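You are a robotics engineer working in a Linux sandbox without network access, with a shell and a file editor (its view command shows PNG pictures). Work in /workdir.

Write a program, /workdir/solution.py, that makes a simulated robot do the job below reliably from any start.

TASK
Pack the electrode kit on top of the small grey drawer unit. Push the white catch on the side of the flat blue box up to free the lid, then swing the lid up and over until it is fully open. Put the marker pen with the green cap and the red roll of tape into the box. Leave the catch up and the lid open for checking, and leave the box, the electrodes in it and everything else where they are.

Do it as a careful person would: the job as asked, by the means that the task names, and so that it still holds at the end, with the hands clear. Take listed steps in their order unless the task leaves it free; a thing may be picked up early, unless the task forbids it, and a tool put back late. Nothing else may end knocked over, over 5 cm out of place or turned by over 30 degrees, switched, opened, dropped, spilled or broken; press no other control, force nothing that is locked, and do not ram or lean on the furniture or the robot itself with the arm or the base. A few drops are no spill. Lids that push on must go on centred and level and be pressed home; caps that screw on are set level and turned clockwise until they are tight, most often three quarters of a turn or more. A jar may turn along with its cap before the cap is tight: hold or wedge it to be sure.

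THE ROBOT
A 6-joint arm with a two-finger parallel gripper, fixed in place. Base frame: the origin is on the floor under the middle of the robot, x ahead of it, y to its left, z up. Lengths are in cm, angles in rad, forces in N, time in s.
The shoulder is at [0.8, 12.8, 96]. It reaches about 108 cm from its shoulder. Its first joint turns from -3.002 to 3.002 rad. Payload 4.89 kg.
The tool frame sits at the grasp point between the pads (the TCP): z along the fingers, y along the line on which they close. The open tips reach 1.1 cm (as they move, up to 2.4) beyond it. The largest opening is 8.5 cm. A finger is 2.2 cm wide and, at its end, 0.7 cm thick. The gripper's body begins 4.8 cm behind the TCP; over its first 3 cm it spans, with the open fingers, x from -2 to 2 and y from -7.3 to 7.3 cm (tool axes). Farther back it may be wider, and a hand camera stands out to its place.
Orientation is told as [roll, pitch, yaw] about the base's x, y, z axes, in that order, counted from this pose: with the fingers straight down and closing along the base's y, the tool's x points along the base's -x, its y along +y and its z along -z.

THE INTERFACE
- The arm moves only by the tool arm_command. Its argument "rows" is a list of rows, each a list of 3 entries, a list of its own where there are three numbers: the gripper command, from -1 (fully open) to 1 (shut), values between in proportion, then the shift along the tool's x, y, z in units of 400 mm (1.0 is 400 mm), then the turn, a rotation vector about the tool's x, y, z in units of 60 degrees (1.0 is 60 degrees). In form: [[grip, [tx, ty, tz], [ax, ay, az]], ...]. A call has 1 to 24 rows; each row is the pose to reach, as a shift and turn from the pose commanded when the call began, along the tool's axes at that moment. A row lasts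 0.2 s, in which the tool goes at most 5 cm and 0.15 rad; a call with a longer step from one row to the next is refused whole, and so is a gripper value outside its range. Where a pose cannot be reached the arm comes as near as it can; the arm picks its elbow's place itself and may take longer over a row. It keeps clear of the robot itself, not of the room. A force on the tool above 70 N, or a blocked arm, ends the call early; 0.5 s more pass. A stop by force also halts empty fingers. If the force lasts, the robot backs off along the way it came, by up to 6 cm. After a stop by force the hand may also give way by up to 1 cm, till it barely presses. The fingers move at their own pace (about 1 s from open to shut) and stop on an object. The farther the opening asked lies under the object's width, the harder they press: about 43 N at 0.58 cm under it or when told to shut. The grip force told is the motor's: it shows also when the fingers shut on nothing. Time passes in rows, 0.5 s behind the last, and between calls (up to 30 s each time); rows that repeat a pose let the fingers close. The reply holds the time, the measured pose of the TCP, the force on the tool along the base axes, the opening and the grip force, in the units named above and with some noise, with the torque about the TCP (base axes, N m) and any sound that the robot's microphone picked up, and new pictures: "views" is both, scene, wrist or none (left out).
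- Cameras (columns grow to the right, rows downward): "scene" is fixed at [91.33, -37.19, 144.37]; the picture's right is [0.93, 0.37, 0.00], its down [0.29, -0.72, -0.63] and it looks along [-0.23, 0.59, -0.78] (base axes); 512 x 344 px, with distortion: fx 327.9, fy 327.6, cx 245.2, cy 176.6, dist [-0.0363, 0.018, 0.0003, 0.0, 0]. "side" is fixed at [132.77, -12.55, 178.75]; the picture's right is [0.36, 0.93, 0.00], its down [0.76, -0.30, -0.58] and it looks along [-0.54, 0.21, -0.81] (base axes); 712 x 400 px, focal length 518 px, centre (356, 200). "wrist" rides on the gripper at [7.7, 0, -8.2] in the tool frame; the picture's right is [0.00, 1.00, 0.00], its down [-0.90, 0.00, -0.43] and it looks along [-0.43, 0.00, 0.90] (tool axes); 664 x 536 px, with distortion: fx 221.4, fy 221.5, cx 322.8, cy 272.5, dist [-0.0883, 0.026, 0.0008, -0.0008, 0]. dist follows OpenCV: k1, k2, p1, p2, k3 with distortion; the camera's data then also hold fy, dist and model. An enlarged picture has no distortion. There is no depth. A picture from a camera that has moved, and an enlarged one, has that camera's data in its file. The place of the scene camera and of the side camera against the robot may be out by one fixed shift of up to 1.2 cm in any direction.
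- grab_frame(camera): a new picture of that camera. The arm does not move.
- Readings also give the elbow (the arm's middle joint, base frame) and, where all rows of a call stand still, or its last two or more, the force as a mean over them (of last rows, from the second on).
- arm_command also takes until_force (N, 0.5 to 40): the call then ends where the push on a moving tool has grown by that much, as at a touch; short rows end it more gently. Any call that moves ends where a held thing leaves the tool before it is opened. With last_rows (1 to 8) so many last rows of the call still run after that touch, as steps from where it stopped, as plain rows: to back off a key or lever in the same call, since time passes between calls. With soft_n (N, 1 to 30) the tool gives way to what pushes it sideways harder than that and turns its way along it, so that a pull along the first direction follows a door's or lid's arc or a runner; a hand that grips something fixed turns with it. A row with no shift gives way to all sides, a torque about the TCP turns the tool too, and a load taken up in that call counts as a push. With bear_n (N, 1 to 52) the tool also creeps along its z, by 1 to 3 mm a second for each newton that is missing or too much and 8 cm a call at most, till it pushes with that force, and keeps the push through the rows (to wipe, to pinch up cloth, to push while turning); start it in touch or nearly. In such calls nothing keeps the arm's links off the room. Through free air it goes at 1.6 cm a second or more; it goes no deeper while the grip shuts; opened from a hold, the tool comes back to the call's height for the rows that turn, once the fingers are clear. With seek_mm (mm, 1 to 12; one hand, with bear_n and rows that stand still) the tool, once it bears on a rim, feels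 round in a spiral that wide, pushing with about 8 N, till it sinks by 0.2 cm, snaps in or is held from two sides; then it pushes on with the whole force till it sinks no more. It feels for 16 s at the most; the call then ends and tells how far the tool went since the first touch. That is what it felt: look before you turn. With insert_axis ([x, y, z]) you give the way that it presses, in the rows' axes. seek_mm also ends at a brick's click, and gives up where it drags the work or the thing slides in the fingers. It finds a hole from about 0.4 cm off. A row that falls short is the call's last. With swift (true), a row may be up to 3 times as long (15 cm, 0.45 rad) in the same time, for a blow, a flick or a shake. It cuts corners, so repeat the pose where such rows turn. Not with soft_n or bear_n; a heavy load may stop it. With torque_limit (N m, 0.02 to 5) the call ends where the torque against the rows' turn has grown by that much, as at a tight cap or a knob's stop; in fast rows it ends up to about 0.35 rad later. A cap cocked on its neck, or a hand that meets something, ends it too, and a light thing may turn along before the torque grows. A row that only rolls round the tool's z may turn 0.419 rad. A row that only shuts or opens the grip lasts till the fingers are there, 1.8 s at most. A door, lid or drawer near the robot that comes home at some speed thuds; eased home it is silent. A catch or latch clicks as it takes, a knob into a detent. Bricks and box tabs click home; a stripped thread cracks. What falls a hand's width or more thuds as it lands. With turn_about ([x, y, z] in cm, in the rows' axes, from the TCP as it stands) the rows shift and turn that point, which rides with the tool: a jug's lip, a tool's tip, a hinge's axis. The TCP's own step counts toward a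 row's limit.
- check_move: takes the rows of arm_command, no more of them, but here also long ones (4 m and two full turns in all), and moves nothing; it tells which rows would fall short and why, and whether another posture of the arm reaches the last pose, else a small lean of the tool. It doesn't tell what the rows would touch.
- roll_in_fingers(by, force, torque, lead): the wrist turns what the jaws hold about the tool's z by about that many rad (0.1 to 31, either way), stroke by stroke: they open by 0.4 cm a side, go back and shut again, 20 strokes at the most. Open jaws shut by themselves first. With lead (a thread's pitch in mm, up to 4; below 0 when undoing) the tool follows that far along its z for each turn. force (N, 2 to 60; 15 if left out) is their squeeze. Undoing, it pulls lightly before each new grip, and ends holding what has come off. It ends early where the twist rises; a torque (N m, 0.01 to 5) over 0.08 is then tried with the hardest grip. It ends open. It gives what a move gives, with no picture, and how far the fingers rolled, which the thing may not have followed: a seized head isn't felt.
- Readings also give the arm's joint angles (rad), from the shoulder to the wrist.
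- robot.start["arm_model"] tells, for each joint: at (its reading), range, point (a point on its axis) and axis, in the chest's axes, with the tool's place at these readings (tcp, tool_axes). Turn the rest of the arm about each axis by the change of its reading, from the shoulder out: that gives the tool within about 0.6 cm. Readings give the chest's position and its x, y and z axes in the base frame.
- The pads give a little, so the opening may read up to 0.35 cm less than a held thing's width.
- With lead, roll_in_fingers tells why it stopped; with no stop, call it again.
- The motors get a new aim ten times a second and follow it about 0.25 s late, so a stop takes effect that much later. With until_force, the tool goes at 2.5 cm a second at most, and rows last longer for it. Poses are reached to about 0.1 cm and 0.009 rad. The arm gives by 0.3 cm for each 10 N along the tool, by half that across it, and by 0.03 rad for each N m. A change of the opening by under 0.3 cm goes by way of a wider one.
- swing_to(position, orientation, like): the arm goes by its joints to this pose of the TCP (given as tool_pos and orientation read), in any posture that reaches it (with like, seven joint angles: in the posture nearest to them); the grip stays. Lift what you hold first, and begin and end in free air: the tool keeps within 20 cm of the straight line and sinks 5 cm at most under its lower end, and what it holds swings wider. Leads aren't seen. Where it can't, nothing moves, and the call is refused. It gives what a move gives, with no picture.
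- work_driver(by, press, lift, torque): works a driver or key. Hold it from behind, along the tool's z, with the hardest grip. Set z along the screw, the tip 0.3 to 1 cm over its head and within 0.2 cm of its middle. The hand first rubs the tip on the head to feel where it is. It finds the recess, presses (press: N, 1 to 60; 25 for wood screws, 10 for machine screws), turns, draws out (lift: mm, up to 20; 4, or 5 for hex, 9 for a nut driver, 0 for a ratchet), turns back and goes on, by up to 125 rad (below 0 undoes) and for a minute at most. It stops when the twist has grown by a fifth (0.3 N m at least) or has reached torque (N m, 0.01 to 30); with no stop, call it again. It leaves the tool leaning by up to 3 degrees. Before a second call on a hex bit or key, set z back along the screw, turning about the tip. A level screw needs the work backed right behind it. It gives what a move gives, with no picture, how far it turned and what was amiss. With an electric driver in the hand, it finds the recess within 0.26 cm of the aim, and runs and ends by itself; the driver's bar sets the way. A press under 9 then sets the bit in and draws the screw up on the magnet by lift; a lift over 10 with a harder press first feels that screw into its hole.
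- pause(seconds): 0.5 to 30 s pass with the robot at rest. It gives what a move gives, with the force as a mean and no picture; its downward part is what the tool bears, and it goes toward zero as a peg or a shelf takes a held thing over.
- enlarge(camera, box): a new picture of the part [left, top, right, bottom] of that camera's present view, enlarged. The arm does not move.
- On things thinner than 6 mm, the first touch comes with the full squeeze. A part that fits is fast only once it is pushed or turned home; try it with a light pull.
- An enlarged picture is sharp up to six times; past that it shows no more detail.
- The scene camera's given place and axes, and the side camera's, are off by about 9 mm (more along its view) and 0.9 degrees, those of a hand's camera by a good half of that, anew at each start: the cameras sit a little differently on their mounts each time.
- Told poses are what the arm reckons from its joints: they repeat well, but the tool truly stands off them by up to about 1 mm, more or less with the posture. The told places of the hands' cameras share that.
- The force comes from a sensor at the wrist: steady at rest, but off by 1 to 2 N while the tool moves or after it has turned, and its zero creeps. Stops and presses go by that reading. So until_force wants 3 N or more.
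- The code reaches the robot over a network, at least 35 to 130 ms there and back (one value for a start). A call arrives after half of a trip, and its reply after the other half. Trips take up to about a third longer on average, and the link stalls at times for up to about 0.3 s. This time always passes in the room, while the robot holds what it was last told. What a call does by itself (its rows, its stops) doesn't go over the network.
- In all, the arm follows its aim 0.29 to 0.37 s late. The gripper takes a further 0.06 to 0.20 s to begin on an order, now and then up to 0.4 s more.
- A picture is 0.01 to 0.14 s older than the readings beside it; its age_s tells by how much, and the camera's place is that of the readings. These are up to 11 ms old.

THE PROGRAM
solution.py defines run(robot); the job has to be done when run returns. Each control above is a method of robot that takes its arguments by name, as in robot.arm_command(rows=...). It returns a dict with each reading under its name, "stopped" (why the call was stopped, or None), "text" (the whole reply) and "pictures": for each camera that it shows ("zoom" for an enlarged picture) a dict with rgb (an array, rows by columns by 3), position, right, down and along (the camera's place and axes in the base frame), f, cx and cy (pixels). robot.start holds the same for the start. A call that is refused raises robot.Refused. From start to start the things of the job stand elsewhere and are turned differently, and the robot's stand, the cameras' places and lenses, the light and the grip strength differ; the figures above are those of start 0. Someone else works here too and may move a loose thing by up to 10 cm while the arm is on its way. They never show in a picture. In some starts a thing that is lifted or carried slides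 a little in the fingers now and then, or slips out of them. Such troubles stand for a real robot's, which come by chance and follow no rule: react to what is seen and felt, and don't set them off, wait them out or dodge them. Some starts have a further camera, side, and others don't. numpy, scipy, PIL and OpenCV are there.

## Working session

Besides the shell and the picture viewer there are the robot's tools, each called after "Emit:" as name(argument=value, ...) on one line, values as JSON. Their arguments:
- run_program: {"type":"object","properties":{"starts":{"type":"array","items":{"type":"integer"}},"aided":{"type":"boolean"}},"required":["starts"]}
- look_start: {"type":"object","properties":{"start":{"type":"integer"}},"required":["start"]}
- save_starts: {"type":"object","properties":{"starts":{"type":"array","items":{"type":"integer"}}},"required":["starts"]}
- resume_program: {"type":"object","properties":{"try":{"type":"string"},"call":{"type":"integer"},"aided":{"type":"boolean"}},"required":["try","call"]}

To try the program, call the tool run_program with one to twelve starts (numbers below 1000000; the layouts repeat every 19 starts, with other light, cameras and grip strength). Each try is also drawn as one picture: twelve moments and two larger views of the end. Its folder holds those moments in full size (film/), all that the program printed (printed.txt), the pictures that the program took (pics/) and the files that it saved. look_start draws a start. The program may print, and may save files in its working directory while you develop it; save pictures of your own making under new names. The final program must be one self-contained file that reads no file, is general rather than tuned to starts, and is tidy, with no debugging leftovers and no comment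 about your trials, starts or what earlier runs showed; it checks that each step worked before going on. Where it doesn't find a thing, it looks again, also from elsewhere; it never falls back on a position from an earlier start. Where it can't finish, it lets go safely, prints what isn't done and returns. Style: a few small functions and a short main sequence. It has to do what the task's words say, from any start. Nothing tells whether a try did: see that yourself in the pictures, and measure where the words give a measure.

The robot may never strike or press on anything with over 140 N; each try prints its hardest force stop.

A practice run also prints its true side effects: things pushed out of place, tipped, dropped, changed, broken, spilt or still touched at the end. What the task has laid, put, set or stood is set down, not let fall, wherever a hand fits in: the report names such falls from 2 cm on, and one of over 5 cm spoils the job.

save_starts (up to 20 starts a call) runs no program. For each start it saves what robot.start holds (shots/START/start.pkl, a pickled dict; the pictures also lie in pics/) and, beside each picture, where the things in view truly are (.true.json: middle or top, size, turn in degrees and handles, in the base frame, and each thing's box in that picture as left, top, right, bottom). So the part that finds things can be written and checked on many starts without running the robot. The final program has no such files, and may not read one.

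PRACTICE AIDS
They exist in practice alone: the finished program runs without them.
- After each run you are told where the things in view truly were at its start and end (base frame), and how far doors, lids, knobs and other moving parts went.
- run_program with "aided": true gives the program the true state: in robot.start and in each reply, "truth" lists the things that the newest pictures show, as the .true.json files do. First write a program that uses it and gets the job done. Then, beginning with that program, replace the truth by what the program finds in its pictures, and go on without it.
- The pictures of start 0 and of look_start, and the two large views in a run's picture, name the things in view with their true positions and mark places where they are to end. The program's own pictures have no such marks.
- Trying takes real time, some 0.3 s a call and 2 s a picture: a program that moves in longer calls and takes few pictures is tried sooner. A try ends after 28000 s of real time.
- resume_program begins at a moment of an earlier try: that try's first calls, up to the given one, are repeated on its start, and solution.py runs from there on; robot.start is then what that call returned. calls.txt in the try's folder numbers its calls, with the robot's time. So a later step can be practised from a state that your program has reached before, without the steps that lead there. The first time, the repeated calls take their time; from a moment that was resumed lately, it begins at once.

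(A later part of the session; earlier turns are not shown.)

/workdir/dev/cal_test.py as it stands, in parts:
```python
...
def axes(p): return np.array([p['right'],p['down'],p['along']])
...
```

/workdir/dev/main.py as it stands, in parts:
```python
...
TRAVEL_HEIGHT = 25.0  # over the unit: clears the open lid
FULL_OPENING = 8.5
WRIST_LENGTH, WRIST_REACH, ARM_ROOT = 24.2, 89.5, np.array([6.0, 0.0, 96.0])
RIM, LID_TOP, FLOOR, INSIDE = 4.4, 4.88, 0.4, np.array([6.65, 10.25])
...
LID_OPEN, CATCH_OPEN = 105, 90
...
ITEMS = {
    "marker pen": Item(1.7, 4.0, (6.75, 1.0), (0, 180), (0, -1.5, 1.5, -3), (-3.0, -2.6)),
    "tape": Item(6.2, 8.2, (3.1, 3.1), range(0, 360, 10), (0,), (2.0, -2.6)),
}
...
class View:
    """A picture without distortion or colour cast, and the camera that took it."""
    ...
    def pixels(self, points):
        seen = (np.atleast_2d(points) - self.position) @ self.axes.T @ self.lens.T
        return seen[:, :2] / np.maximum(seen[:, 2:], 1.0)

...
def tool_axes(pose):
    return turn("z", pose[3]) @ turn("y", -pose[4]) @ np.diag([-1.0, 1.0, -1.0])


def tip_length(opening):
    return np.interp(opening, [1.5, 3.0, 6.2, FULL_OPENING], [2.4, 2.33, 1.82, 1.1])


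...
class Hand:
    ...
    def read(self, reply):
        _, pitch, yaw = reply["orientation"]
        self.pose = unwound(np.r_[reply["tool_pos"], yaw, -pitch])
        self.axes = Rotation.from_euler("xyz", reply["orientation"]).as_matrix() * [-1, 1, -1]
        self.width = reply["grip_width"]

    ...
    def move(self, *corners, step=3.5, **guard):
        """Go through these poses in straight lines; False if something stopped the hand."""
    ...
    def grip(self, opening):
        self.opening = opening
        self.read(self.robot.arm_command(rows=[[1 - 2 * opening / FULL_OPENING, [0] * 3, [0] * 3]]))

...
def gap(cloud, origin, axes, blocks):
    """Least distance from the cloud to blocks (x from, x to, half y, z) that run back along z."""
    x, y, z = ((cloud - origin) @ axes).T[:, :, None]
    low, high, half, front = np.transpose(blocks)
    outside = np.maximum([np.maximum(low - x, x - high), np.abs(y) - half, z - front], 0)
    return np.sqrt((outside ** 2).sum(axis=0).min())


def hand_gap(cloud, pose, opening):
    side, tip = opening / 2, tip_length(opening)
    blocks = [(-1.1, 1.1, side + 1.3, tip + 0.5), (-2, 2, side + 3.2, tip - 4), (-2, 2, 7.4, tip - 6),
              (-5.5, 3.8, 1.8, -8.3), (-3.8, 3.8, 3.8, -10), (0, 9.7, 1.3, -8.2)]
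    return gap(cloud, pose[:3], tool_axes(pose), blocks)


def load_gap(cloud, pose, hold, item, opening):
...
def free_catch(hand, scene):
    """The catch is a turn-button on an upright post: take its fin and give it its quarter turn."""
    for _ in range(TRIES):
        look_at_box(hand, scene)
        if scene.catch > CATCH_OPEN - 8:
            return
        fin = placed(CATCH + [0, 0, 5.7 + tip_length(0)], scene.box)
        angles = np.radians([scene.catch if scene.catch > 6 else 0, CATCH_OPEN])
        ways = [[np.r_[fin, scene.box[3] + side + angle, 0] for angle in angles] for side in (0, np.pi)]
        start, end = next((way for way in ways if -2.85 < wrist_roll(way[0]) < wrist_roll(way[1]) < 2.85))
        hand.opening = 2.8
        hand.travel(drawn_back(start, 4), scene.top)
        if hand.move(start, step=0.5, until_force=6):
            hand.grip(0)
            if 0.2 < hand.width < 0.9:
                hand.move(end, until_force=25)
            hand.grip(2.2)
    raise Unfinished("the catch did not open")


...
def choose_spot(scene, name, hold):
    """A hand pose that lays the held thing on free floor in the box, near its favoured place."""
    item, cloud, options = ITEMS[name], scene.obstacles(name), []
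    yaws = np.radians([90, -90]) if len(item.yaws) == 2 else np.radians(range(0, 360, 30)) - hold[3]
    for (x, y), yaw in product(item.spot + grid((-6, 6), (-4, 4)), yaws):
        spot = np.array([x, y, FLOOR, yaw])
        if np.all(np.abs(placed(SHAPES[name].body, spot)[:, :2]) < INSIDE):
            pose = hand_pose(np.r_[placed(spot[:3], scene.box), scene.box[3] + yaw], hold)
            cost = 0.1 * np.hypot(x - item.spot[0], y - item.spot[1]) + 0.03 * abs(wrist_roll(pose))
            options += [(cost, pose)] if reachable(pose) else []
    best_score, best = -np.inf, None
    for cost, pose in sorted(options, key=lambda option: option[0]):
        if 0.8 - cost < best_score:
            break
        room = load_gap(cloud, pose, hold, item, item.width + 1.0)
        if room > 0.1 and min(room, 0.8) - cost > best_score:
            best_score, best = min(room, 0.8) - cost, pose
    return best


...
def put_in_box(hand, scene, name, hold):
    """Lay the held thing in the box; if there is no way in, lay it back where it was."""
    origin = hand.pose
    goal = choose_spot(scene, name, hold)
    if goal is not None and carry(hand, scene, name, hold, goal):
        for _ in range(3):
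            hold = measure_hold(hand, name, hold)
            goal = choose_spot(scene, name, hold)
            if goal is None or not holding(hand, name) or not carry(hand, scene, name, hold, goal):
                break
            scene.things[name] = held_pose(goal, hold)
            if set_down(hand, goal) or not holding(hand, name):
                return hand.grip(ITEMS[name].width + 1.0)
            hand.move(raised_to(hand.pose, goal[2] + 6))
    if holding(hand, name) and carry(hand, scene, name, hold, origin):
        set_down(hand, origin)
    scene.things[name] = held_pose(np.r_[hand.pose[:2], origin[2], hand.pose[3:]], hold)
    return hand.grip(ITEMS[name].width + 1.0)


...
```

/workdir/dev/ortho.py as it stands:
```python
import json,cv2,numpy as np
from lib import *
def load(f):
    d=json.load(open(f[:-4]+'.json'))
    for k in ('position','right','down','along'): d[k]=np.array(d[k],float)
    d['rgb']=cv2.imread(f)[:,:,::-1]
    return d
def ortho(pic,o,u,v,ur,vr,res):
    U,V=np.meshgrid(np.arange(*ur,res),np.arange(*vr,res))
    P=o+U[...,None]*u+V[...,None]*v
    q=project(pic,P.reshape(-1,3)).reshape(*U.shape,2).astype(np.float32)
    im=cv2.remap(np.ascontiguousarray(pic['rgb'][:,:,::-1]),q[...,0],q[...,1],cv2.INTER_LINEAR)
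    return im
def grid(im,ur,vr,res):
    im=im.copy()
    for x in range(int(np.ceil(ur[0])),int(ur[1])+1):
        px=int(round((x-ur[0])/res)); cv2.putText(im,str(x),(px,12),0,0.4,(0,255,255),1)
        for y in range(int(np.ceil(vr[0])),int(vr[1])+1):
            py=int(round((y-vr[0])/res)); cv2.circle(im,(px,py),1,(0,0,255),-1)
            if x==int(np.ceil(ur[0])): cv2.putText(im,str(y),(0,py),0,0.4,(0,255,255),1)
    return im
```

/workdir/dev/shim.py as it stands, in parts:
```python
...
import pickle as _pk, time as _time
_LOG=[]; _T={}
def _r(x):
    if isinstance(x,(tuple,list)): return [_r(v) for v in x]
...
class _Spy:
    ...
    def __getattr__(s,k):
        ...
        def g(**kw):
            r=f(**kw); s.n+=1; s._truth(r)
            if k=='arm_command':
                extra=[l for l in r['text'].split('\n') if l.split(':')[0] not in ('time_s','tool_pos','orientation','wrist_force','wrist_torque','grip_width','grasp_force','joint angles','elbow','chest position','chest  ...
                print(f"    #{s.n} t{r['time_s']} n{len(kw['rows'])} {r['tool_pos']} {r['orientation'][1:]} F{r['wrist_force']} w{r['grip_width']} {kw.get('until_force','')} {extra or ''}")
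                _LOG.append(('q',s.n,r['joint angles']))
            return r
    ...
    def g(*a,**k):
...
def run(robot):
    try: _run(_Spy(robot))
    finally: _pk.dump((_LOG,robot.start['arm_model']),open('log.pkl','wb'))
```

View /workdir/runs/007_start0/film.png

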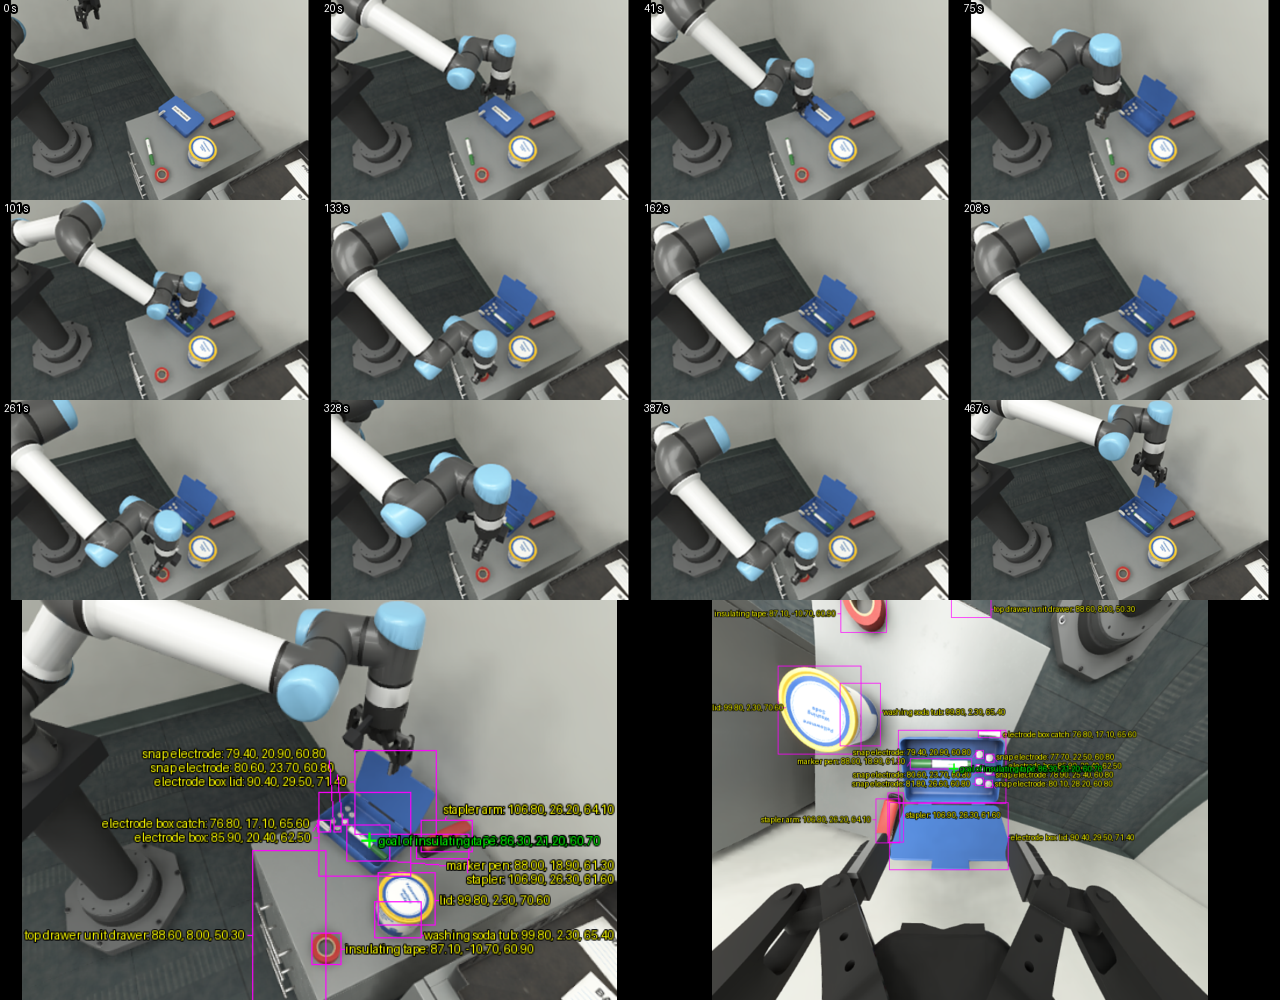

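```bash
cd /workdir && cat dev/main.py > solution.py && cat >> solution.py <<'EOF'

def run(robot):
    import pickle
    hand=Hand(robot); cam=robot.start['pictures']['scene']; c=cam['position']
    p=c+55*cam['along']; p[2]=100
    p=np.array([70,-5,100.])
    d=p-c; yaw=np.arctan2(d[1],d[0])
    out=[]
    for op in (8.5,7.2,2.7,0):
        hand.opening=op
        hand.move(np.r_[p,yaw,np.arctan2(d[2],np.hypot(d[0],d[1]))]); hand.grip(op)
        v=View(cam,np.ones(3)); m=v.pixels(p-hand.axes[:,2]*4)[0]
        r=robot.enlarge(camera='scene',box=[int(m[0]-60),int(m[1]-60),int(m[0]+60),int(m[1]+60)])
        out.append((r['pictures']['zoom'],hand.pose,hand.axes,hand.width))
    pickle.dump(out,open('g.pkl','wb'))
EOF
```

```text
(no output)
```

Emit:
run_program(starts=[0], aided=true)

```text
start 0: the program ran to its end; ended at 14 s after 12 calls; force stops 0; side effects: none; picture: runs/008_start0/film.png
truly, at the start (base frame, cm): electrode box catch middle [76.6, 17.0, 65.6], turned to -0.0 degrees (shut 0.0, open 90.0); electrode box lid middle [85.9, 20.6, 64.6], turned to -0.0 degrees (shut 0.0, open 105.0); marker pen middle [77.7, -2.8, 60.9], turned -56.0 degrees; electrode box middle [85.5, 20.0, 62.5], turned 152.0 degrees; insulating tape middle [86.7, -11.2, 60.9], turned -151.0 degrees
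truly, at the end (base frame, cm): electrode box catch middle [76.6, 17.0, 65.6], turned to -0.0 degrees (shut 0.0, open 90.0); electrode box lid middle [85.9, 20.6, 64.6], turned to -0.0 degrees (shut 0.0, open 105.0); marker pen middle [77.7, -2.8, 60.9], turned -56.0 degrees; electrode box middle [85.5, 20.0, 62.5], turned 152.0 degrees; insulating tape middle [86.7, -11.2, 60.9], turned -151.0 degrees; lid middle [99.8, 2.3, 70.6], turned -45.0 degrees
truly, parts that move: electrode box catch turns from 0 (shut) to 90 (open) degrees: -0 at the start, -0 to -0 on the way, -0 at the end; electrode box lid turns from 0 (shut) to 105 (open) degrees: -0 at the start, -0 to -0 on the way, -0 at the end
```

```bash
cd /workdir/dev && cat > t_g.py <<'EOF'
import pickle,cv2,numpy as np
import ortho
ims=[]
for pic,pose,axes,w in pickle.load(open('../runs/008_start0/g.pkl','rb')):
    print(pose,w,(pose[:3]-pic['position'])@axes)
    ur,vr,res=(-9,9),(-10,4),0.022
    im=ortho.ortho(pic,pose[:3],axes[:,1],axes[:,2],ur,vr,res)
    im=np.uint8(255*(im/255.)**0.5)
    ims.append(ortho.grid(im,ur,vr,res))
cv2.imwrite('../v/a.png',np.vstack([np.hstack(ims[:2]),np.hstack(ims[2:])]))
EOF
python3 t_g.py
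```

```text
[70.01  -5.04  99.97   2.156 -0.857] 8.52 [-5.88176550e+01  1.34936182e-02 -9.04452655e-02]
[69.95  -4.93  99.95   2.156 -0.857] 7.24 [-5.89145051e+01  2.58646914e-03 -1.71692311e-01]
[ 69.97   -5.01  100.03    2.159  -0.848] 2.76 [-58.80219229  -0.08724294   0.36355329]
[ 70.06   -4.99  100.01    2.154  -0.855] 0.0 [-5.87967851e+01  2.15383235e-02 -9.71064180e-03]
```

View /workdir/v/a.png

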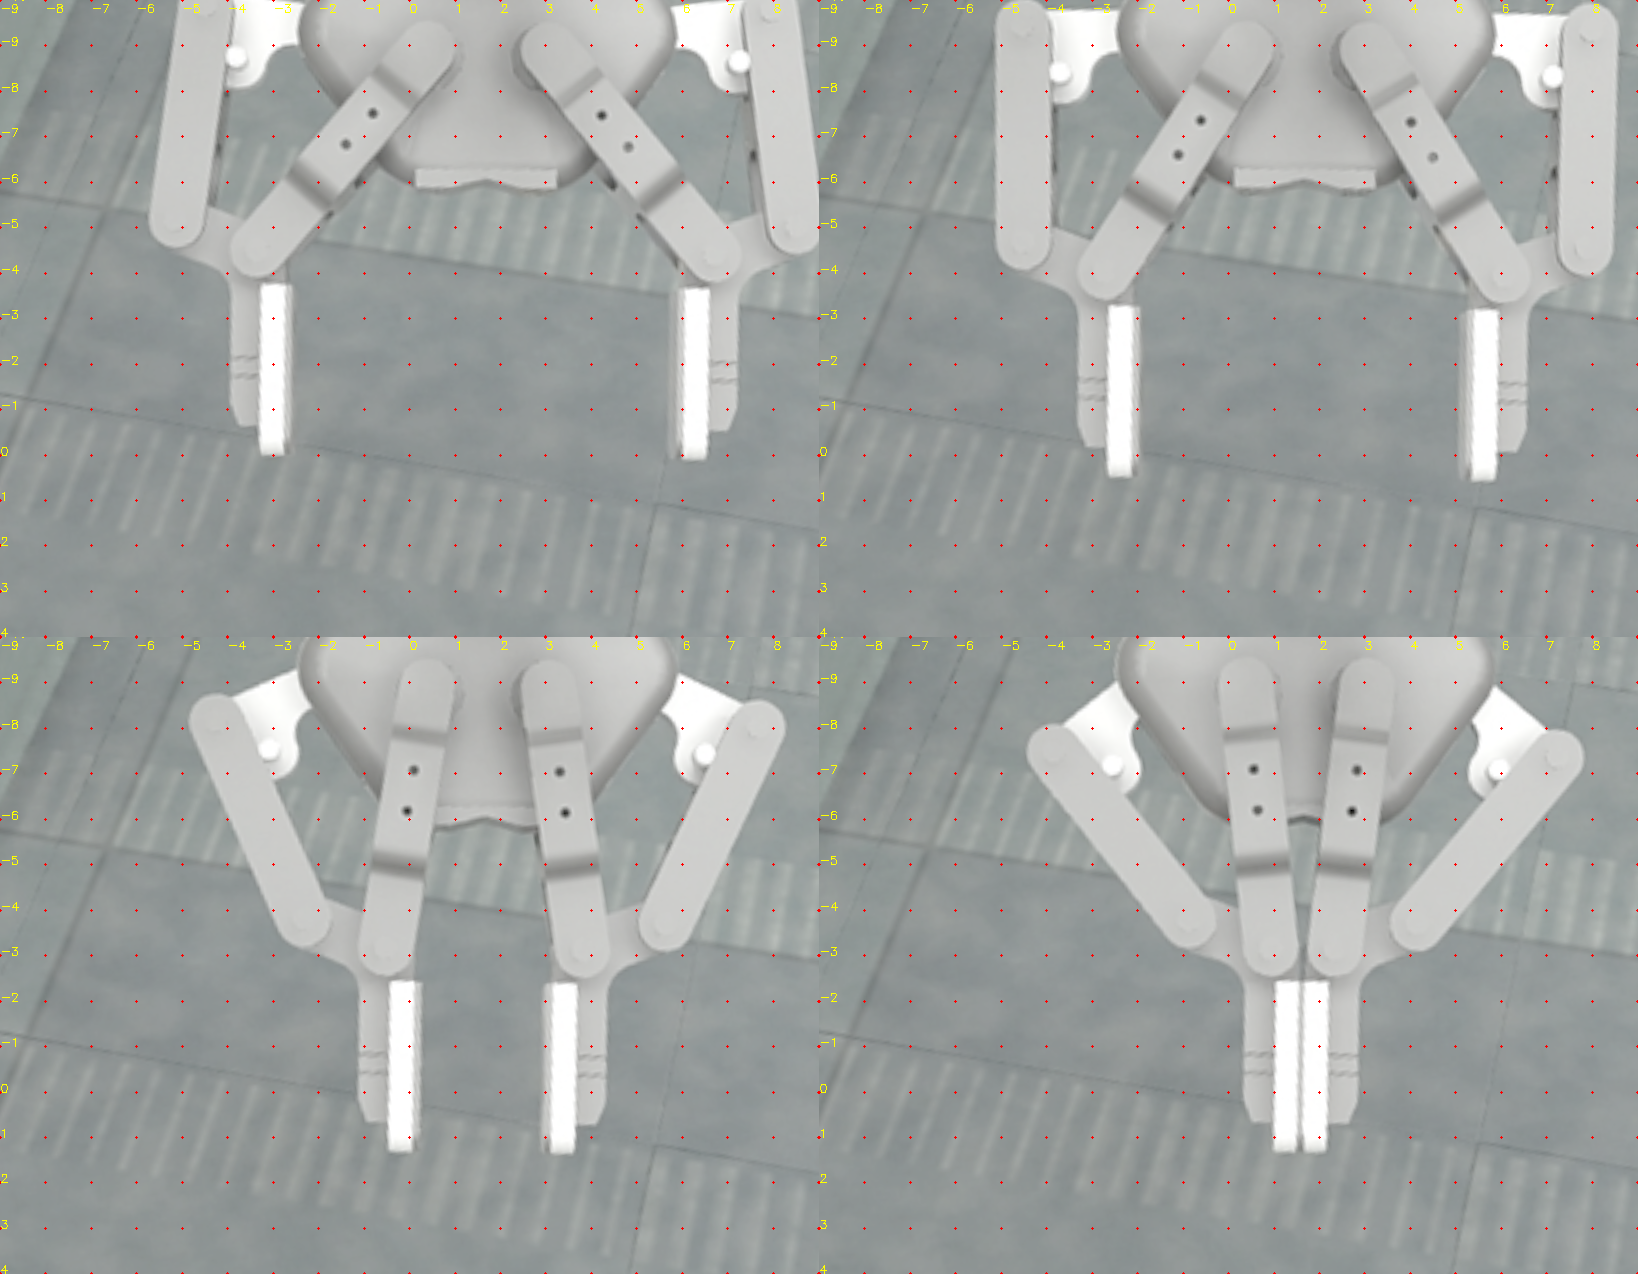

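```bash
cd /workdir && python3 - <<'EOF'
s=open('dev/main.py').read()
old=s[s.index('    side, tip = opening / 2, tip_length(opening)'):s.index('    return gap(cloud, pose[:3], tool_axes(pose), blocks)')]
new='''    side, tip = opening / 2, tip_length(opening)
    blocks = [(-1.2, 1.2, side + thickness, tip - back)
              for back, thickness in ((-0.5, 1.4), (1.5, 2.0), (3.0, 2.5), (4.3, 3.1))]
    blocks += [(-2, 2, side + 1.4, tip - 3.8), (-2, 2, max(side + 3.1, 6.5), -5.0),
               (-5.5, 3.8, 1.8, -8.3), (-3.8, 3.8, 3.8, -10), (0, 9.7, 1.3, -8.2)]
'''
s=s.replace(old,new)
s=s.replace('(-3.0, -2.6)),','(-2.6, -2.6)),').replace('(0,), (2.0, -2.6)),','(0,), (2.5, -2.6)),')
s=s.replace('item.width + 1.0','item.width + RELEASE').replace('ITEMS[name].width + 1.0','ITEMS[name].width + RELEASE')
s=s.replace('FULL_OPENING = 8.5\n','FULL_OPENING, RELEASE = 8.5, 0.6\n')
s=s.replace('if 0.8 - cost < best_score','if 0.4 - cost < best_score').replace('min(room, 0.8)','min(room, 0.4)')
s=s.replace("angles = np.radians([scene.catch if scene.catch > 6 else 0, CATCH_OPEN])","angles = np.radians([scene.catch if scene.catch > 6 else 0, CATCH_OPEN - 1])")
open('dev/main.py','w').write(s)
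s=open('dev/shim.py').read()
s=s.replace("_LOG=[]; _T={}\n","_LOG=[]; _T={}; _TXT=[]\ndef _p(*a): _TXT.append(' '.join(map(str,a)))\n").replace('print(','_p(')
s=s.replace("""    finally: _pk.dump""","""    finally: open('log.txt','w').write('\\n'.join(_TXT)+'\\n'); _pk.dump""")
s=s.replace("""{extra or ''}")""","""{[e for e in extra if not e.startswith('mean force')] or ''}")""")
open('dev/shim.py','w').write(s)
EOF
cat dev/main.py dev/shim.py > solution.py; python3 -c "import solution"
```

```text
(no output)
```

Emit:
run_program(starts=[0,1,2,3], aided=true)

```text
start 0: the program ran to its end; ended at 149 s after 64 calls; force stops 0; side effects: none; picture: runs/009_start0/film.png
truly, at the start (base frame, cm): electrode box catch middle [76.6, 17.0, 65.6], turned to -0.0 degrees (shut 0.0, open 90.0); electrode box lid middle [85.9, 20.6, 64.6], turned to -0.0 degrees (shut 0.0, open 105.0); marker pen middle [77.7, -2.8, 60.9], turned -56.0 degrees; electrode box middle [85.5, 20.0, 62.5], turned 152.0 degrees; insulating tape middle [86.7, -11.2, 60.9], turned -151.0 degrees
truly, at the end (base frame, cm): electrode box catch middle [76.8, 17.1, 65.6], turned to 87.8 degrees (shut 0.0, open 90.0); electrode box lid middle [90.5, 29.4, 71.4], turned to 105.0 degrees (shut 0.0, open 105.0); marker pen middle [87.3, 17.5, 61.3], turned -27.0 degrees; electrode box middle [86.0, 20.4, 62.5], turned 153.0 degrees; insulating tape middle [89.9, 22.1, 61.3], turned -69.0 degrees; lid middle [99.8, 2.3, 70.6], turned -45.0 degrees; snap electrode middle [80.7, 23.7, 60.8], turned 153.0 degrees; snap electrode middle [79.5, 20.8, 60.8], turned 153.0 degrees; snap electrode middle [81.9, 26.6, 60.8], turned 153.0 degrees; snap electrode middle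 [77.7, 22.5, 60.8], turned 153.0 degrees; snap electrode middle [79.0, 25.4, 60.8], turned 153.0 degrees; snap electrode middle [80.2, 28.2, 60.8], turned 153.0 degrees; stapler arm middle [106.8, 26.2, 64.1], turned to -0.0 degrees (shut 0.0, open 9.0); washing soda tub middle [99.8, 2.3, 65.4], turned -45.0 degrees; stapler middle [106.9, 26.3, 61.6], turned -135.0 degrees; top drawer unit drawer middle [88.6, 8.0, 50.3], slid to 0.0 (shut 0.0, open 45.5)
truly, parts that move: electrode box catch turns from 0 (shut) to 90 (open) degrees: -0 at the start, -0 to 87.8 on the way, 87.8 at the end; electrode box lid turns from 0 (shut) to 105 (open) degrees: -0 at the start, -0 to 105 on the way, 105 at the end; stapler arm turns from 0 (shut) to 9 (open) degrees: -0 at the start, -0 to -0 on the way, -0 at the end; top drawer unit drawer slides from 0 (shut) to 455 (open) mm: 0 at the start, 0 to 0 on the way, 0 at the end; middle drawer unit drawer slides from 0 (shut) to 455 (open) mm: 0 at the start, 0 to 0 on the way, 0 at the end; left supply cupboard door turns from 0 (shut) to 108 (open) degrees: 0 at the start, 0 to 0 on the way, 0 at the end
Done: the catch and the lid are open, and the marker pen and the tape are in the box.

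start 1: the program ran to its end; ended at 152 s after 66 calls; force stops 0; side effects: none; picture: runs/009_start1/film.png
truly, at the start (base frame, cm): electrode box catch middle [76.9, 19.0, 65.6], turned to -0.0 degrees (shut 0.0, open 90.0); electrode box lid middle [81.6, 10.3, 64.6], turned to -0.0 degrees (shut 0.0, open 105.0); marker pen middle [77.2, -10.7, 60.9], turned 135.0 degrees; electrode box middle [80.9, 10.5, 62.5], turned 69.0 degrees; insulating tape middle [85.3, -20.6, 60.9], turned 30.0 degrees
truly, at the end (base frame, cm): electrode box catch middle [77.2, 19.0, 65.6], turned to 88.8 degrees (shut 0.0, open 90.0); electrode box lid middle [91.0, 6.9, 71.4], turned to 105.0 degrees (shut 0.0, open 105.0); marker pen middle [78.9, 8.5, 61.3], turned -110.0 degrees; electrode box middle [81.5, 10.3, 62.5], turned 70.0 degrees; insulating tape middle [83.8, 6.8, 61.3], turned 38.0 degrees; snap electrode middle [84.1, 16.0, 60.8], turned 70.0 degrees; snap electrode middle [81.1, 16.8, 60.8], turned 70.0 degrees; snap electrode middle [87.1, 15.1, 60.8], turned 70.0 degrees; snap electrode middle [82.6, 18.8, 60.8], turned 70.0 degrees; snap electrode middle [85.6, 17.9, 60.8], turned 70.0 degrees; snap electrode middle [88.6, 17.0, 60.8], turned 70.0 degrees; lid middle [98.1, -12.5, 70.6], turned -45.0 degrees; stapler arm middle [105.0, 11.4, 64.1], turned to -0.0 degrees (shut 0.0, open 9.0); stapler middle [105.1, 11.5, 61.6], turned -135.0 degrees; washing soda tub middle [98.1, -12.5, 65.4], turned -45.0 degrees; top drawer unit drawer middle [88.6, 0.9, 50.3], slid to 0.0 (shut 0.0, open 45.5)
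truly, parts that move: electrode box catch turns from 0 (shut) to 90 (open) degrees: -0 at the start, -0 to 88.8 on the way, 88.8 at the end; electrode box lid turns from 0 (shut) to 105 (open) degrees: -0 at the start, -0 to 105 on the way, 105 at the end; stapler arm turns from 0 (shut) to 9 (open) degrees: -0 at the start, -0 to -0 on the way, -0 at the end; top drawer unit drawer slides from 0 (shut) to 455 (open) mm: 0 at the start, 0 to 0 on the way, 0 at the end; middle drawer unit drawer slides from 0 (shut) to 455 (open) mm: 0 at the start, 0 to 0 on the way, 0 at the end; left supply cupboard door turns from 0 (shut) to 108 (open) degrees: 0 at the start, 0 to 0 on the way, 0 at the end
Done: the catch and the lid are open, and the marker pen and the tape are in the box.

start 2: the program ran to its end; ended at 142 s after 64 calls; force stops 0; side effects: none; picture: runs/009_start2/film.png
truly, at the start (base frame, cm): electrode box catch middle [61.3, 6.5, 65.6], turned to -0.0 degrees (shut 0.0, open 90.0); electrode box lid middle [71.2, 7.1, 64.6], turned to -0.0 degrees (shut 0.0, open 105.0); marker pen middle [65.1, -2.7, 60.9], turned 136.0 degrees; electrode box middle [70.7, 6.6, 62.5], turned 135.0 degrees; insulating tape middle [72.0, -15.0, 60.9], turned -133.0 degrees
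truly, at the end (base frame, cm): electrode box catch middle [61.5, 6.7, 65.6], turned to 88.6 degrees (shut 0.0, open 90.0); electrode box lid middle [78.3, 14.3, 71.4], turned to 105.0 degrees (shut 0.0, open 105.0); marker pen middle [71.8, 4.0, 61.3], turned 136.0 degrees; electrode box middle [71.2, 7.0, 62.5], turned 136.0 degrees; insulating tape middle [75.5, 7.5, 61.3], turned -64.0 degrees; lid middle [85.4, -6.9, 70.6], turned -45.0 degrees; snap electrode middle [67.2, 11.8, 60.8], turned 136.0 degrees; snap electrode middle [65.2, 9.4, 60.8], turned 136.0 degrees; snap electrode middle [69.2, 14.2, 60.8], turned 136.0 degrees; snap electrode middle [64.0, 11.5, 60.8], turned 136.0 degrees; snap electrode middle [66.0, 13.9, 60.8], turned 136.0 degrees; snap electrode middle [68.1, 16.3, 60.8], turned 136.0 degrees; washing soda tub middle [85.4, -6.9, 65.4], turned -45.0 degrees; stapler arm middle [92.4, 17.0, 64.1], turned to -0.0 degrees (shut 0.0, open 9.0); stapler middle [92.5, 17.1, 61.6], turned -135.0 degrees; top drawer unit drawer middle [81.5, 0.9, 50.3], slid to 0.0 (shut 0.0, open 45.5)
truly, parts that move: electrode box catch turns from 0 (shut) to 90 (open) degrees: -0 at the start, -0 to 88.6 on the way, 88.6 at the end; electrode box lid turns from 0 (shut) to 105 (open) degrees: -0 at the start, -0 to 105 on the way, 105 at the end; stapler arm turns from 0 (shut) to 9 (open) degrees: -0 at the start, -0 to -0 on the way, -0 at the end; top drawer unit drawer slides from 0 (shut) to 455 (open) mm: 0 at the start, 0 to 0 on the way, 0 at the end; middle drawer unit drawer slides from 0 (shut) to 455 (open) mm: 0 at the start, 0 to 0 on the way, 0 at the end
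Done: the catch and the lid are open, and the marker pen and the tape are in the box.

start 3: the program ran to its end; ended at 136 s after 61 calls; force stops 0; side effects: none; picture: runs/009_start3/film.png
truly, at the start (base frame, cm): electrode box catch middle [75.2, 33.0, 65.6], turned to -0.0 degrees (shut 0.0, open 90.0); electrode box lid middle [76.2, 23.2, 64.6], turned to -0.0 degrees (shut 0.0, open 105.0); marker pen middle [59.0, 7.1, 60.9], turned -45.0 degrees; electrode box middle [75.7, 23.7, 62.5], turned 47.0 degrees; insulating tape middle [97.4, 8.6, 60.9], turned 153.0 degrees
truly, at the end (base frame, cm): electrode box catch middle [75.6, 32.9, 65.6], turned to 89.0 degrees (shut 0.0, open 90.0); electrode box lid middle [83.6, 16.4, 71.4], turned to 105.0 degrees (shut 0.0, open 105.0); marker pen middle [73.1, 22.4, 61.3], turned 49.0 degrees; electrode box middle [76.2, 23.2, 62.5], turned 47.0 degrees; insulating tape middle [97.4, 8.6, 60.9], turned 153.0 degrees; lid middle [90.4, -0.1, 70.6], turned -45.0 degrees; washing soda tub middle [90.4, -0.1, 65.4], turned -45.0 degrees; stapler arm middle [97.4, 23.9, 64.1], turned to -0.0 degrees (shut 0.0, open 9.0); stapler middle [97.5, 24.0, 61.6], turned -135.0 degrees; snap electrode middle [83.3, 25.4, 60.8], turned 47.0 degrees; snap electrode middle [85.3, 26.7, 60.8], turned 47.0 degrees; letter tray middle [121.6, -11.3, 83.3], turned -45.0 degrees; snap electrode middle [80.8, 27.4, 60.8], turned 47.0 degrees; snap electrode middle [82.9, 28.6, 60.8], turned 47.0 degrees; filed card middle [126.9, -1.8, 80.5], turned -49.0 degrees; snap electrode middle [80.5, 30.6, 60.8], turned 47.0 degrees
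truly, parts that move: electrode box catch turns from 0 (shut) to 90 (open) degrees: -0 at the start, -0 to 89 on the way, 89 at the end; electrode box lid turns from 0 (shut) to 105 (open) degrees: -0 at the start, -0 to 105 on the way, 105 at the end; stapler arm turns from 0 (shut) to 9 (open) degrees: -0 at the start, -0 to -0 on the way, -0 at the end; top drawer unit drawer slides from 0 (shut) to 455 (open) mm: 0 at the start, 0 to 0 on the way, 0 at the end; middle drawer unit drawer slides from 0 (shut) to 455 (open) mm: 0 at the start, 0 to 0 on the way, 0 at the end
Not finished: there is no room to take the tape.
```

```bash
cd /workdir; tail -32 runs/009_start3/log.txt | cut -c1-200; grep -h -E "TRUTH electrode box \[|stopped|short" runs/009_start*/log.txt | cut -c1-170
```

```text
    #49 t108.5 n13 [64.91, -0.53, 62.62] [-0.009, -0.794] F[-0.6, 0.3, 1.0] w4.04 6 
    #50 t110.0 n1 [64.91, -0.53, 62.63] [-0.009, -0.794] F[-0.1, 0.0, 1.1] w1.64  
pick ['marker pen'] [0.0, 0.0, 2.69, 0.0, 0.0] 0.6s
choose_spot ['marker pen'] [72.98, 22.56, 63.04, 0.85, 0.0] 0.1s
      TRUTH marker pen [73.0, 22.4, 74.0] 49.0 0
    #51 t115.4 n23 [72.95, 22.53, 75.64] [-0.002, 0.847] F[-5.4, -5.0, 2.7] w1.64  
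carry ['marker pen'] True 0.0s
measure_hold ['marker pen'] [-0.0, 0.0, 2.69, 0.0, 0.0] 0.1s
choose_spot ['marker pen'] [72.98, 22.56, 63.04, 0.85, 0.0] 0.1s
      TRUTH marker pen [73.1, 22.4, 67.0] 49.0 0
    #53 t117.6 n6 [73.02, 22.57, 68.68] [-0.002, 0.847] F[-6.4, -4.9, 2.5] w1.64  
carry ['marker pen'] True 0.0s
      TRUTH marker pen [73.0, 22.4, 62.5] 49.0 0
    #54 t120.3 n10 [72.95, 22.54, 64.23] [-0.002, 0.847] F[0.8, 0.9, 0.7] w1.64 4 
      TRUTH marker pen [73.1, 22.4, 61.3] 49.0 1
    #55 t123.4 n13 [73.0, 22.55, 63.02] [0.0, 0.846] F[-0.8, 0.2, 0.4] w1.64 4 ["stopped in row 12: the force on the tool changed by as much as was asked; the commanded pose now lies on the row's line
set_down [] True 0.0s
    #56 t124.5 n1 [73.01, 22.56, 63.01] [0.009, 0.847] F[-0.1, 0.3, -0.4] w2.31  
put_in_box ['marker pen'] None 0.4s
    #57 t126.8 n8 [73.06, 22.59, 84.95] [0.009, 0.847] F[-0.7, 0.0, -0.5] w2.31  
    #58 t131.1 n18 [75.91, 23.46, 89.93] [0.003, -0.728] F[4.6, 3.7, -3.3] w8.52  
   find blue 554 0.53 [81.7, 14.08, 59.95, 48.35] 0.4s
   find blue 554 0.88 [76.74, 22.82, 59.95, 317.79] 0.3s
look_at_box [76.74, 22.82, 59.95, 317.79] lid 102 catch 88 contents 523  
   find green 140 0.66 [72.95, 22.37, 59.95, 48.77] 0.3s
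   find red 48 0.42 [102.88, 24.28, 59.95, 236.68] 0.1s
    #60 t135.4 n11 [92.48, 8.1, 89.95] [-0.002, 0.087] F[1.4, 1.6, -2.3] w8.52  
   find green 140 0.31 [73.29, 23.07, 59.95, 49.46] 0.3s
   find red 48 0.88 [97.35, 8.59, 59.95, 0.7] 0.2s
   find yellow 192 0.8 [90.55, -0.01, 59.95, 89.7] 0.2s
   find red 288 0.96 [97.33, 23.78, 59.95, 45.8] 0.1s
search ['tape'] None 0.9s
      TRUTH electrode box [85.6, 20.0, 62.5] 152.0 0
      TRUTH electrode box [85.9, 20.2, 62.5] 153.0 0
      TRUTH electrode box [85.8, 20.1, 62.5] 153.0 0
      TRUTH electrode box [86.0, 20.4, 62.5] 153.0 0
    #43 t103.1 n13 [87.45, 17.59, 63.12] [0.004, -0.473] F[0.1, -0.1, 0.8] w1.64 4 ["stopped in row 12: the force on the tool changed by as much as was asked; the command
    #60 t143.4 n13 [89.92, 22.14, 62.54] [0.0, 1.1] F[0.0, 0.1, 0.7] w6.08 4 ["stopped in row 11: the force on the tool changed by as much as was asked; the commanded pos
      TRUTH electrode box [81.1, 10.4, 62.5] 70.0 0
      TRUTH electrode box [81.5, 10.3, 62.5] 70.0 0
    #44 t103.7 n12 [79.13, 8.51, 63.19] [0.002, 1.224] F[-0.3, -0.1, -0.4] w1.63 4 ["stopped in row 11: the force on the tool changed by as much as was asked; the command
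    #62 t146.3 n13 [83.87, 6.72, 62.54] [0.003, -0.347] F[-0.4, -0.6, 0.6] w6.21 4 ["stopped in row 11: the force on the tool changed by as much as was asked; the command
      TRUTH electrode box [70.7, 6.7, 62.5] 135.0 0
      TRUTH electrode box [71.0, 6.8, 62.5] 136.0 0
      TRUTH electrode box [71.2, 7.0, 62.5] 136.0 0
    #43 t98.2 n12 [71.81, 3.82, 63.05] [-0.002, -0.775] F[1.1, 0.1, 0.5] w1.64 4 ["stopped in row 11: the force on the tool changed by as much as was asked; the commanded
    #60 t135.7 n13 [75.52, 7.54, 62.5] [-0.002, 0.792] F[0.5, 0.5, -0.1] w6.08 4 ["stopped in row 12: the force on the tool changed by as much as was asked; the commanded
      TRUTH electrode box [75.8, 23.7, 62.5] 47.0 0
      TRUTH electrode box [76.2, 23.2, 62.5] 47.0 0
    #55 t123.4 n13 [73.0, 22.55, 63.02] [0.0, 0.846] F[-0.8, 0.2, 0.4] w1.64 4 ["stopped in row 12: the force on the tool changed by as much as was asked; the commanded p
```

View /workdir/runs/009_start3/film.png

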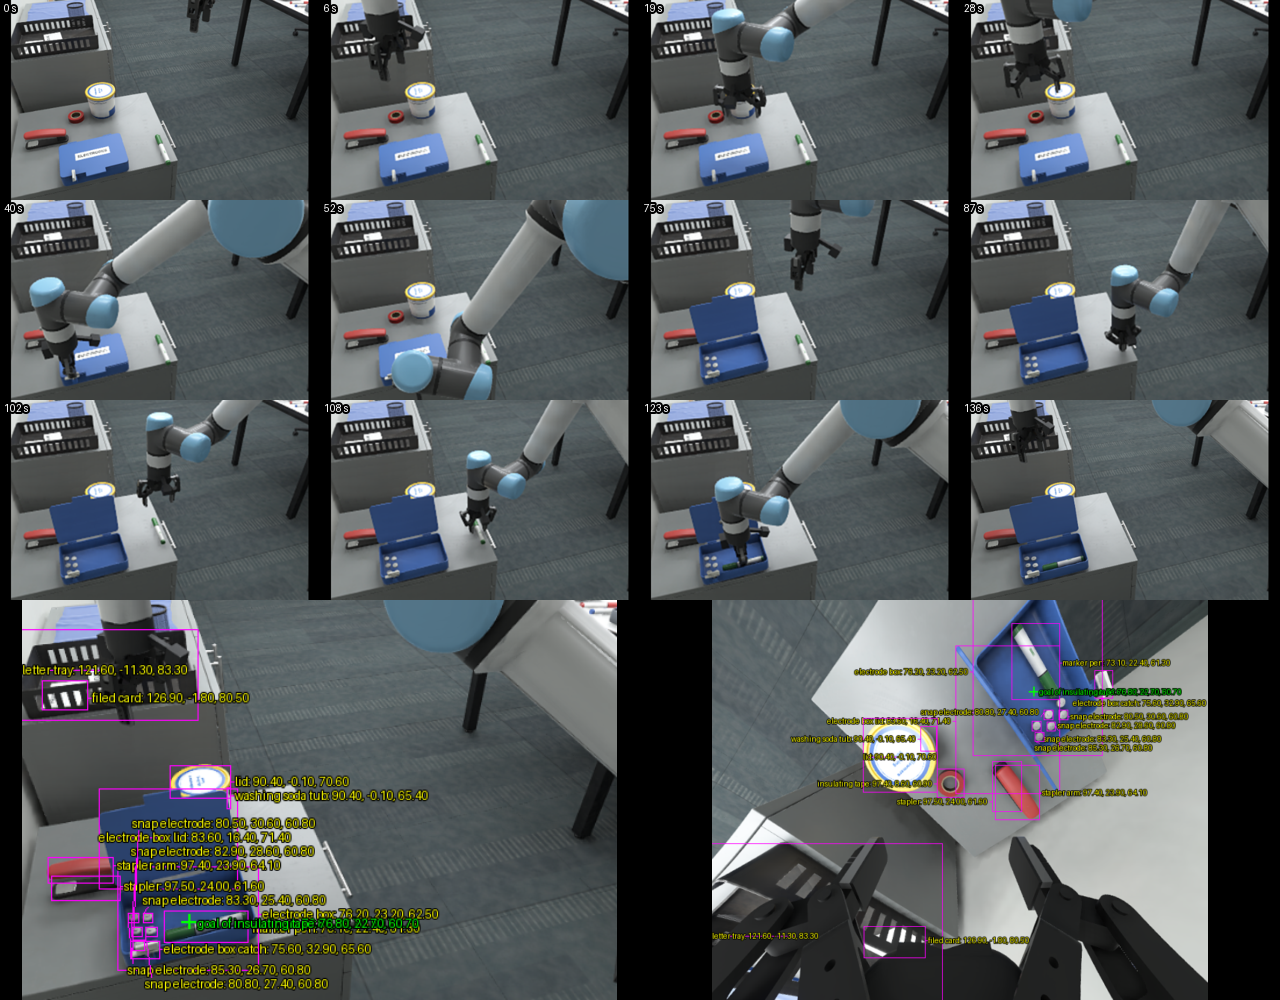

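```bash
cd /workdir/dev && python3 - <<'EOF'
import pickle,numpy as np
np.set_printoptions(precision=2,suppress=True)
for n in (0,3,10,119):
    st=pickle.load(open(f'../shots/{n}/start.pkl','rb'))
    print(n,st['arm_model'], st['chest position'], st['tool_pos'])
EOF
sed -n 60,90p ../runs/009_start3/log.txt | cut -c1-150
```

```text
0 {'at': [0.38729, -0.15743, 0.0, 2.03156, 1.87379, 1.56975, 0.38694], 'range': [[-2.96706, 2.96706], [-1.65806, 1.95477], [0.0, 0.0], [0.03491, 2.86234], [-1.15192, 4.76475], [-2.96706, 2.96706], [-3.05433, 3.05433]], 'point': [[6.0, 0.0, 0.0], [0.79, 12.78, 0.0], [0.79, 12.78, 0.0], [-0.43, -1.87, 41.97], [34.21, 12.26, 30.27], [29.41, 24.02, 30.27], [38.66, 27.81, 20.26]], 'axis': [[0.0, 0.0, 1.0], [-0.3777, 0.9259, 0.0], [0.0, 0.0, 0.0], [-0.3777, 0.9259, 0.0], [0.3777, -0.9259, 0.0], [-0.9259, -0.3777, 0.0003], [-0.0007, 0.0008, -1.0]], 'slides': [False, False, False, False, False, False, False], 'tcp': [38.65, 27.82, 6.06], 'tool_axes': [[-1.0, -0.0003, 0.0007], [-0.0003, 1.0, 0.0008], [-0.0007, 0.0008, -1.0]]} [0.0, 0.01, 96.02] [38.65, 27.83, 102.05]
3 {'at': [-0.3735, -0.03316, 0.0, 1.89473, 1.86436, 1.57202, -0.3749], 'range': [[-2.96706, 2.96706], [-1.65806, 1.95477], [0.0, 0.0], [0.03491, 2.86234], [-1.15192, 4.76475], [-2.96706, 2.96706], [-3.05433, 3.05433]], 'point': [[6.0, 0.0, 0.0], [11.03, 12.85, 0.0], [11.03, 12.85, 0.0], [4.95, 1.17, 42.48], [39.91, -12.54, 31.24], [44.54, -0.71, 31.24], [53.88, -4.38, 21.26]], 'axis': [[0.0, 0.0, 1.0], [0.3648, 0.9311, 0.0], [0.0, 0.0, 0.0], [0.3648, 0.9311, 0.0], [-0.3648, -0.9311, 0.0], [-0.9311, 0.3648, -0.0027], [0.0021, -0.0022, -1.0]], 'slides': [False, False, False, False, False, False, False], 'tcp': [53.91, -4.41, 7.06], 'tool_axes': [[-1.0, -0.0014, -0.0021], [-0.0014, 1.0, -0.0022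], [0.0021, -0.0022, -1.0]]} [0.02, -0.01, 96.01] [53.91, -4.41, 103.07]
10 {'at': [-1.54881, 0.14573, 0.0, 1.75179, 1.89717, 1.57027, -1.54881], 'range': [[-2.96706, 2.96706], [-1.65806, 1.95477], [0.0, 0.0], [0.03491, 2.86234], [-1.15192, 4.76475], [-2.96706, 2.96706], [-3.05433, 3.05433]], 'point': [[6.0, 0.0, 0.0], [19.8, 0.3, 0.0], [19.8, 0.3, 0.0], [6.84, -6.16, 42.05], [7.65, -43.28, 29.47], [20.35, -43.0, 29.47], [20.57, -52.99, 19.46]], 'axis': [[0.0, 0.0, 1.0], [0.9998, 0.022, 0.0], [0.0, 0.0, 0.0], [0.9998, 0.022, 0.0], [-0.9998, -0.022, 0.0], [-0.022, 0.9998, 0.0004], [0.0004, 0.0004, -1.0]], 'slides': [False, False, False, False, False, False, False], 'tcp': [20.58, -52.98, 5.26], 'tool_axes': [[-1.0, 0.0001, -0.0004], [0.0001, 1.0, 0.0004], [0.0004, 0.0004, -1.0]]} [0.0, -0.02, 96.0] [20.58, -52.98, 101.26]
119 {'at': [0.10873, 0.12235, 0.0, 1.90293, 2.02563, 1.57045, 0.10943], 'range': [[-2.96706, 2.96706], [-1.65806, 1.95477], [0.0, 0.0], [0.03491, 2.86234], [-1.15192, 4.76475], [-2.96706, 2.96706], [-3.05433, 3.05433]], 'point': [[6.0, 0.0, 0.0], [4.5, 13.72, 0.0], [4.5, 13.72, 0.0], [11.08, 1.26, 42.18], [46.09, 5.08, 24.97], [44.72, 17.71, 24.97], [54.66, 18.79, 14.97]], 'axis': [[0.0, 0.0, 1.0], [-0.1085, 0.9941, 0.0], [0.0, 0.0, 0.0], [-0.1085, 0.9941, 0.0], [0.1085, -0.9941, 0.0], [-0.9941, -0.1085, -0.0003], [0.0002, 0.0003, -1.0]], 'slides': [False, False, False, False, False, False, False], 'tcp': [54.66, 18.8, 0.77], 'tool_axes': [[-1.0, 0.0006, -0.0002], [0.0006, 1.0, 0.0003], [0.0002, 0.0003, -1.0]]} [-0.01, -0.0, 96.0] [54.65, 18.79, 96.78]
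    #39 t88.1 n1 [58.95, 7.07, 62.69] [0.0, -0.78] F[0.3, -0.4, -0.8] w4.0  
pick ['marker pen'] None 0.4s
    #40 t90.4 n8 [58.97, 7.17, 84.96] [0.0, -0.78] F[0.4, -0.2, -1.8] w4.0  
    #41 t93.1 n10 [76.0, 23.61, 89.94] [-0.005, -0.745] F[0.1, -0.6, -0.9] w8.48  
   find blue 554 0.57 [77.32, 17.93, 59.95, 47.36] 0.6s
   find blue 554 0.92 [76.65, 22.78, 59.95, 318.47] 0.3s
look_at_box [76.65, 22.78, 59.95, 318.47] lid 105 catch 84 contents 212  
   find green 140 0.67 [65.05, -0.36, 59.95, 314.64] 0.3s
   find red 48 0.4 [102.6, 24.06, 59.95, 38.82] 0.1s
    #43 t97.4 n11 [65.13, -0.41, 89.86] [0.002, -0.007] F[-3.1, -2.3, 0.8] w8.48  
   find green 140 0.83 [64.71, -0.49, 59.95, 314.39] 0.5s
   find red 48 0.4 [97.04, 8.47, 59.95, 147.96] 0.1s
   find yellow 192 0.0 [85.53, -0.02, 59.95, 0.0] 0.1s
   find red 288 0.16 [91.63, 7.83, 59.95, 25.75] 0.1s
search ['marker pen'] None 0.8s
choose_hold ['marker pen'] [0.0, 0.0, 2.69, 0.0, 0.0] 0.0s
    #45 t101.7 n13 [64.73, -0.5, 74.65] [0.0, -0.794] F[0.4, -0.4, -0.4] w8.48  
   find green 140 0.85 [64.87, -0.51, 59.95, 314.47] 0.5s
    #47 t103.9 n1 [64.73, -0.49, 74.67] [0.0, -0.794] F[0.2, -0.3, -0.4] w4.04  
    #48 t105.2 n3 [64.9, -0.52, 68.61] [0.002, -0.794] F[0.3, -0.6, -0.8] w4.04  
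    #49 t108.5 n13 [64.91, -0.53, 62.62] [-0.009, -0.794] F[-0.6, 0.3, 1.0] w4.04 6 
    #50 t110.0 n1 [64.91, -0.53, 62.63] [-0.009, -0.794] F[-0.1, 0.0, 1.1] w1.64  
pick ['marker pen'] [0.0, 0.0, 2.69, 0.0, 0.0] 0.6s
choose_spot ['marker pen'] [72.98, 22.56, 63.04, 0.85, 0.0] 0.1s
      TRUTH marker pen [73.0, 22.4, 74.0] 49.0 0
    #51 t115.4 n23 [72.95, 22.53, 75.64] [-0.002, 0.847] F[-5.4, -5.0, 2.7] w1.64  
carry ['marker pen'] True 0.0s
measure_hold ['marker pen'] [-0.0, 0.0, 2.69, 0.0, 0.0] 0.1s
choose_spot ['marker pen'] [72.98, 22.56, 63.04, 0.85, 0.0] 0.1s
      TRUTH marker pen [73.1, 22.4, 67.0] 49.0 0
    #53 t117.6 n6 [73.02, 22.57, 68.68] [-0.002, 0.847] F[-6.4, -4.9, 2.5] w1.64  
```

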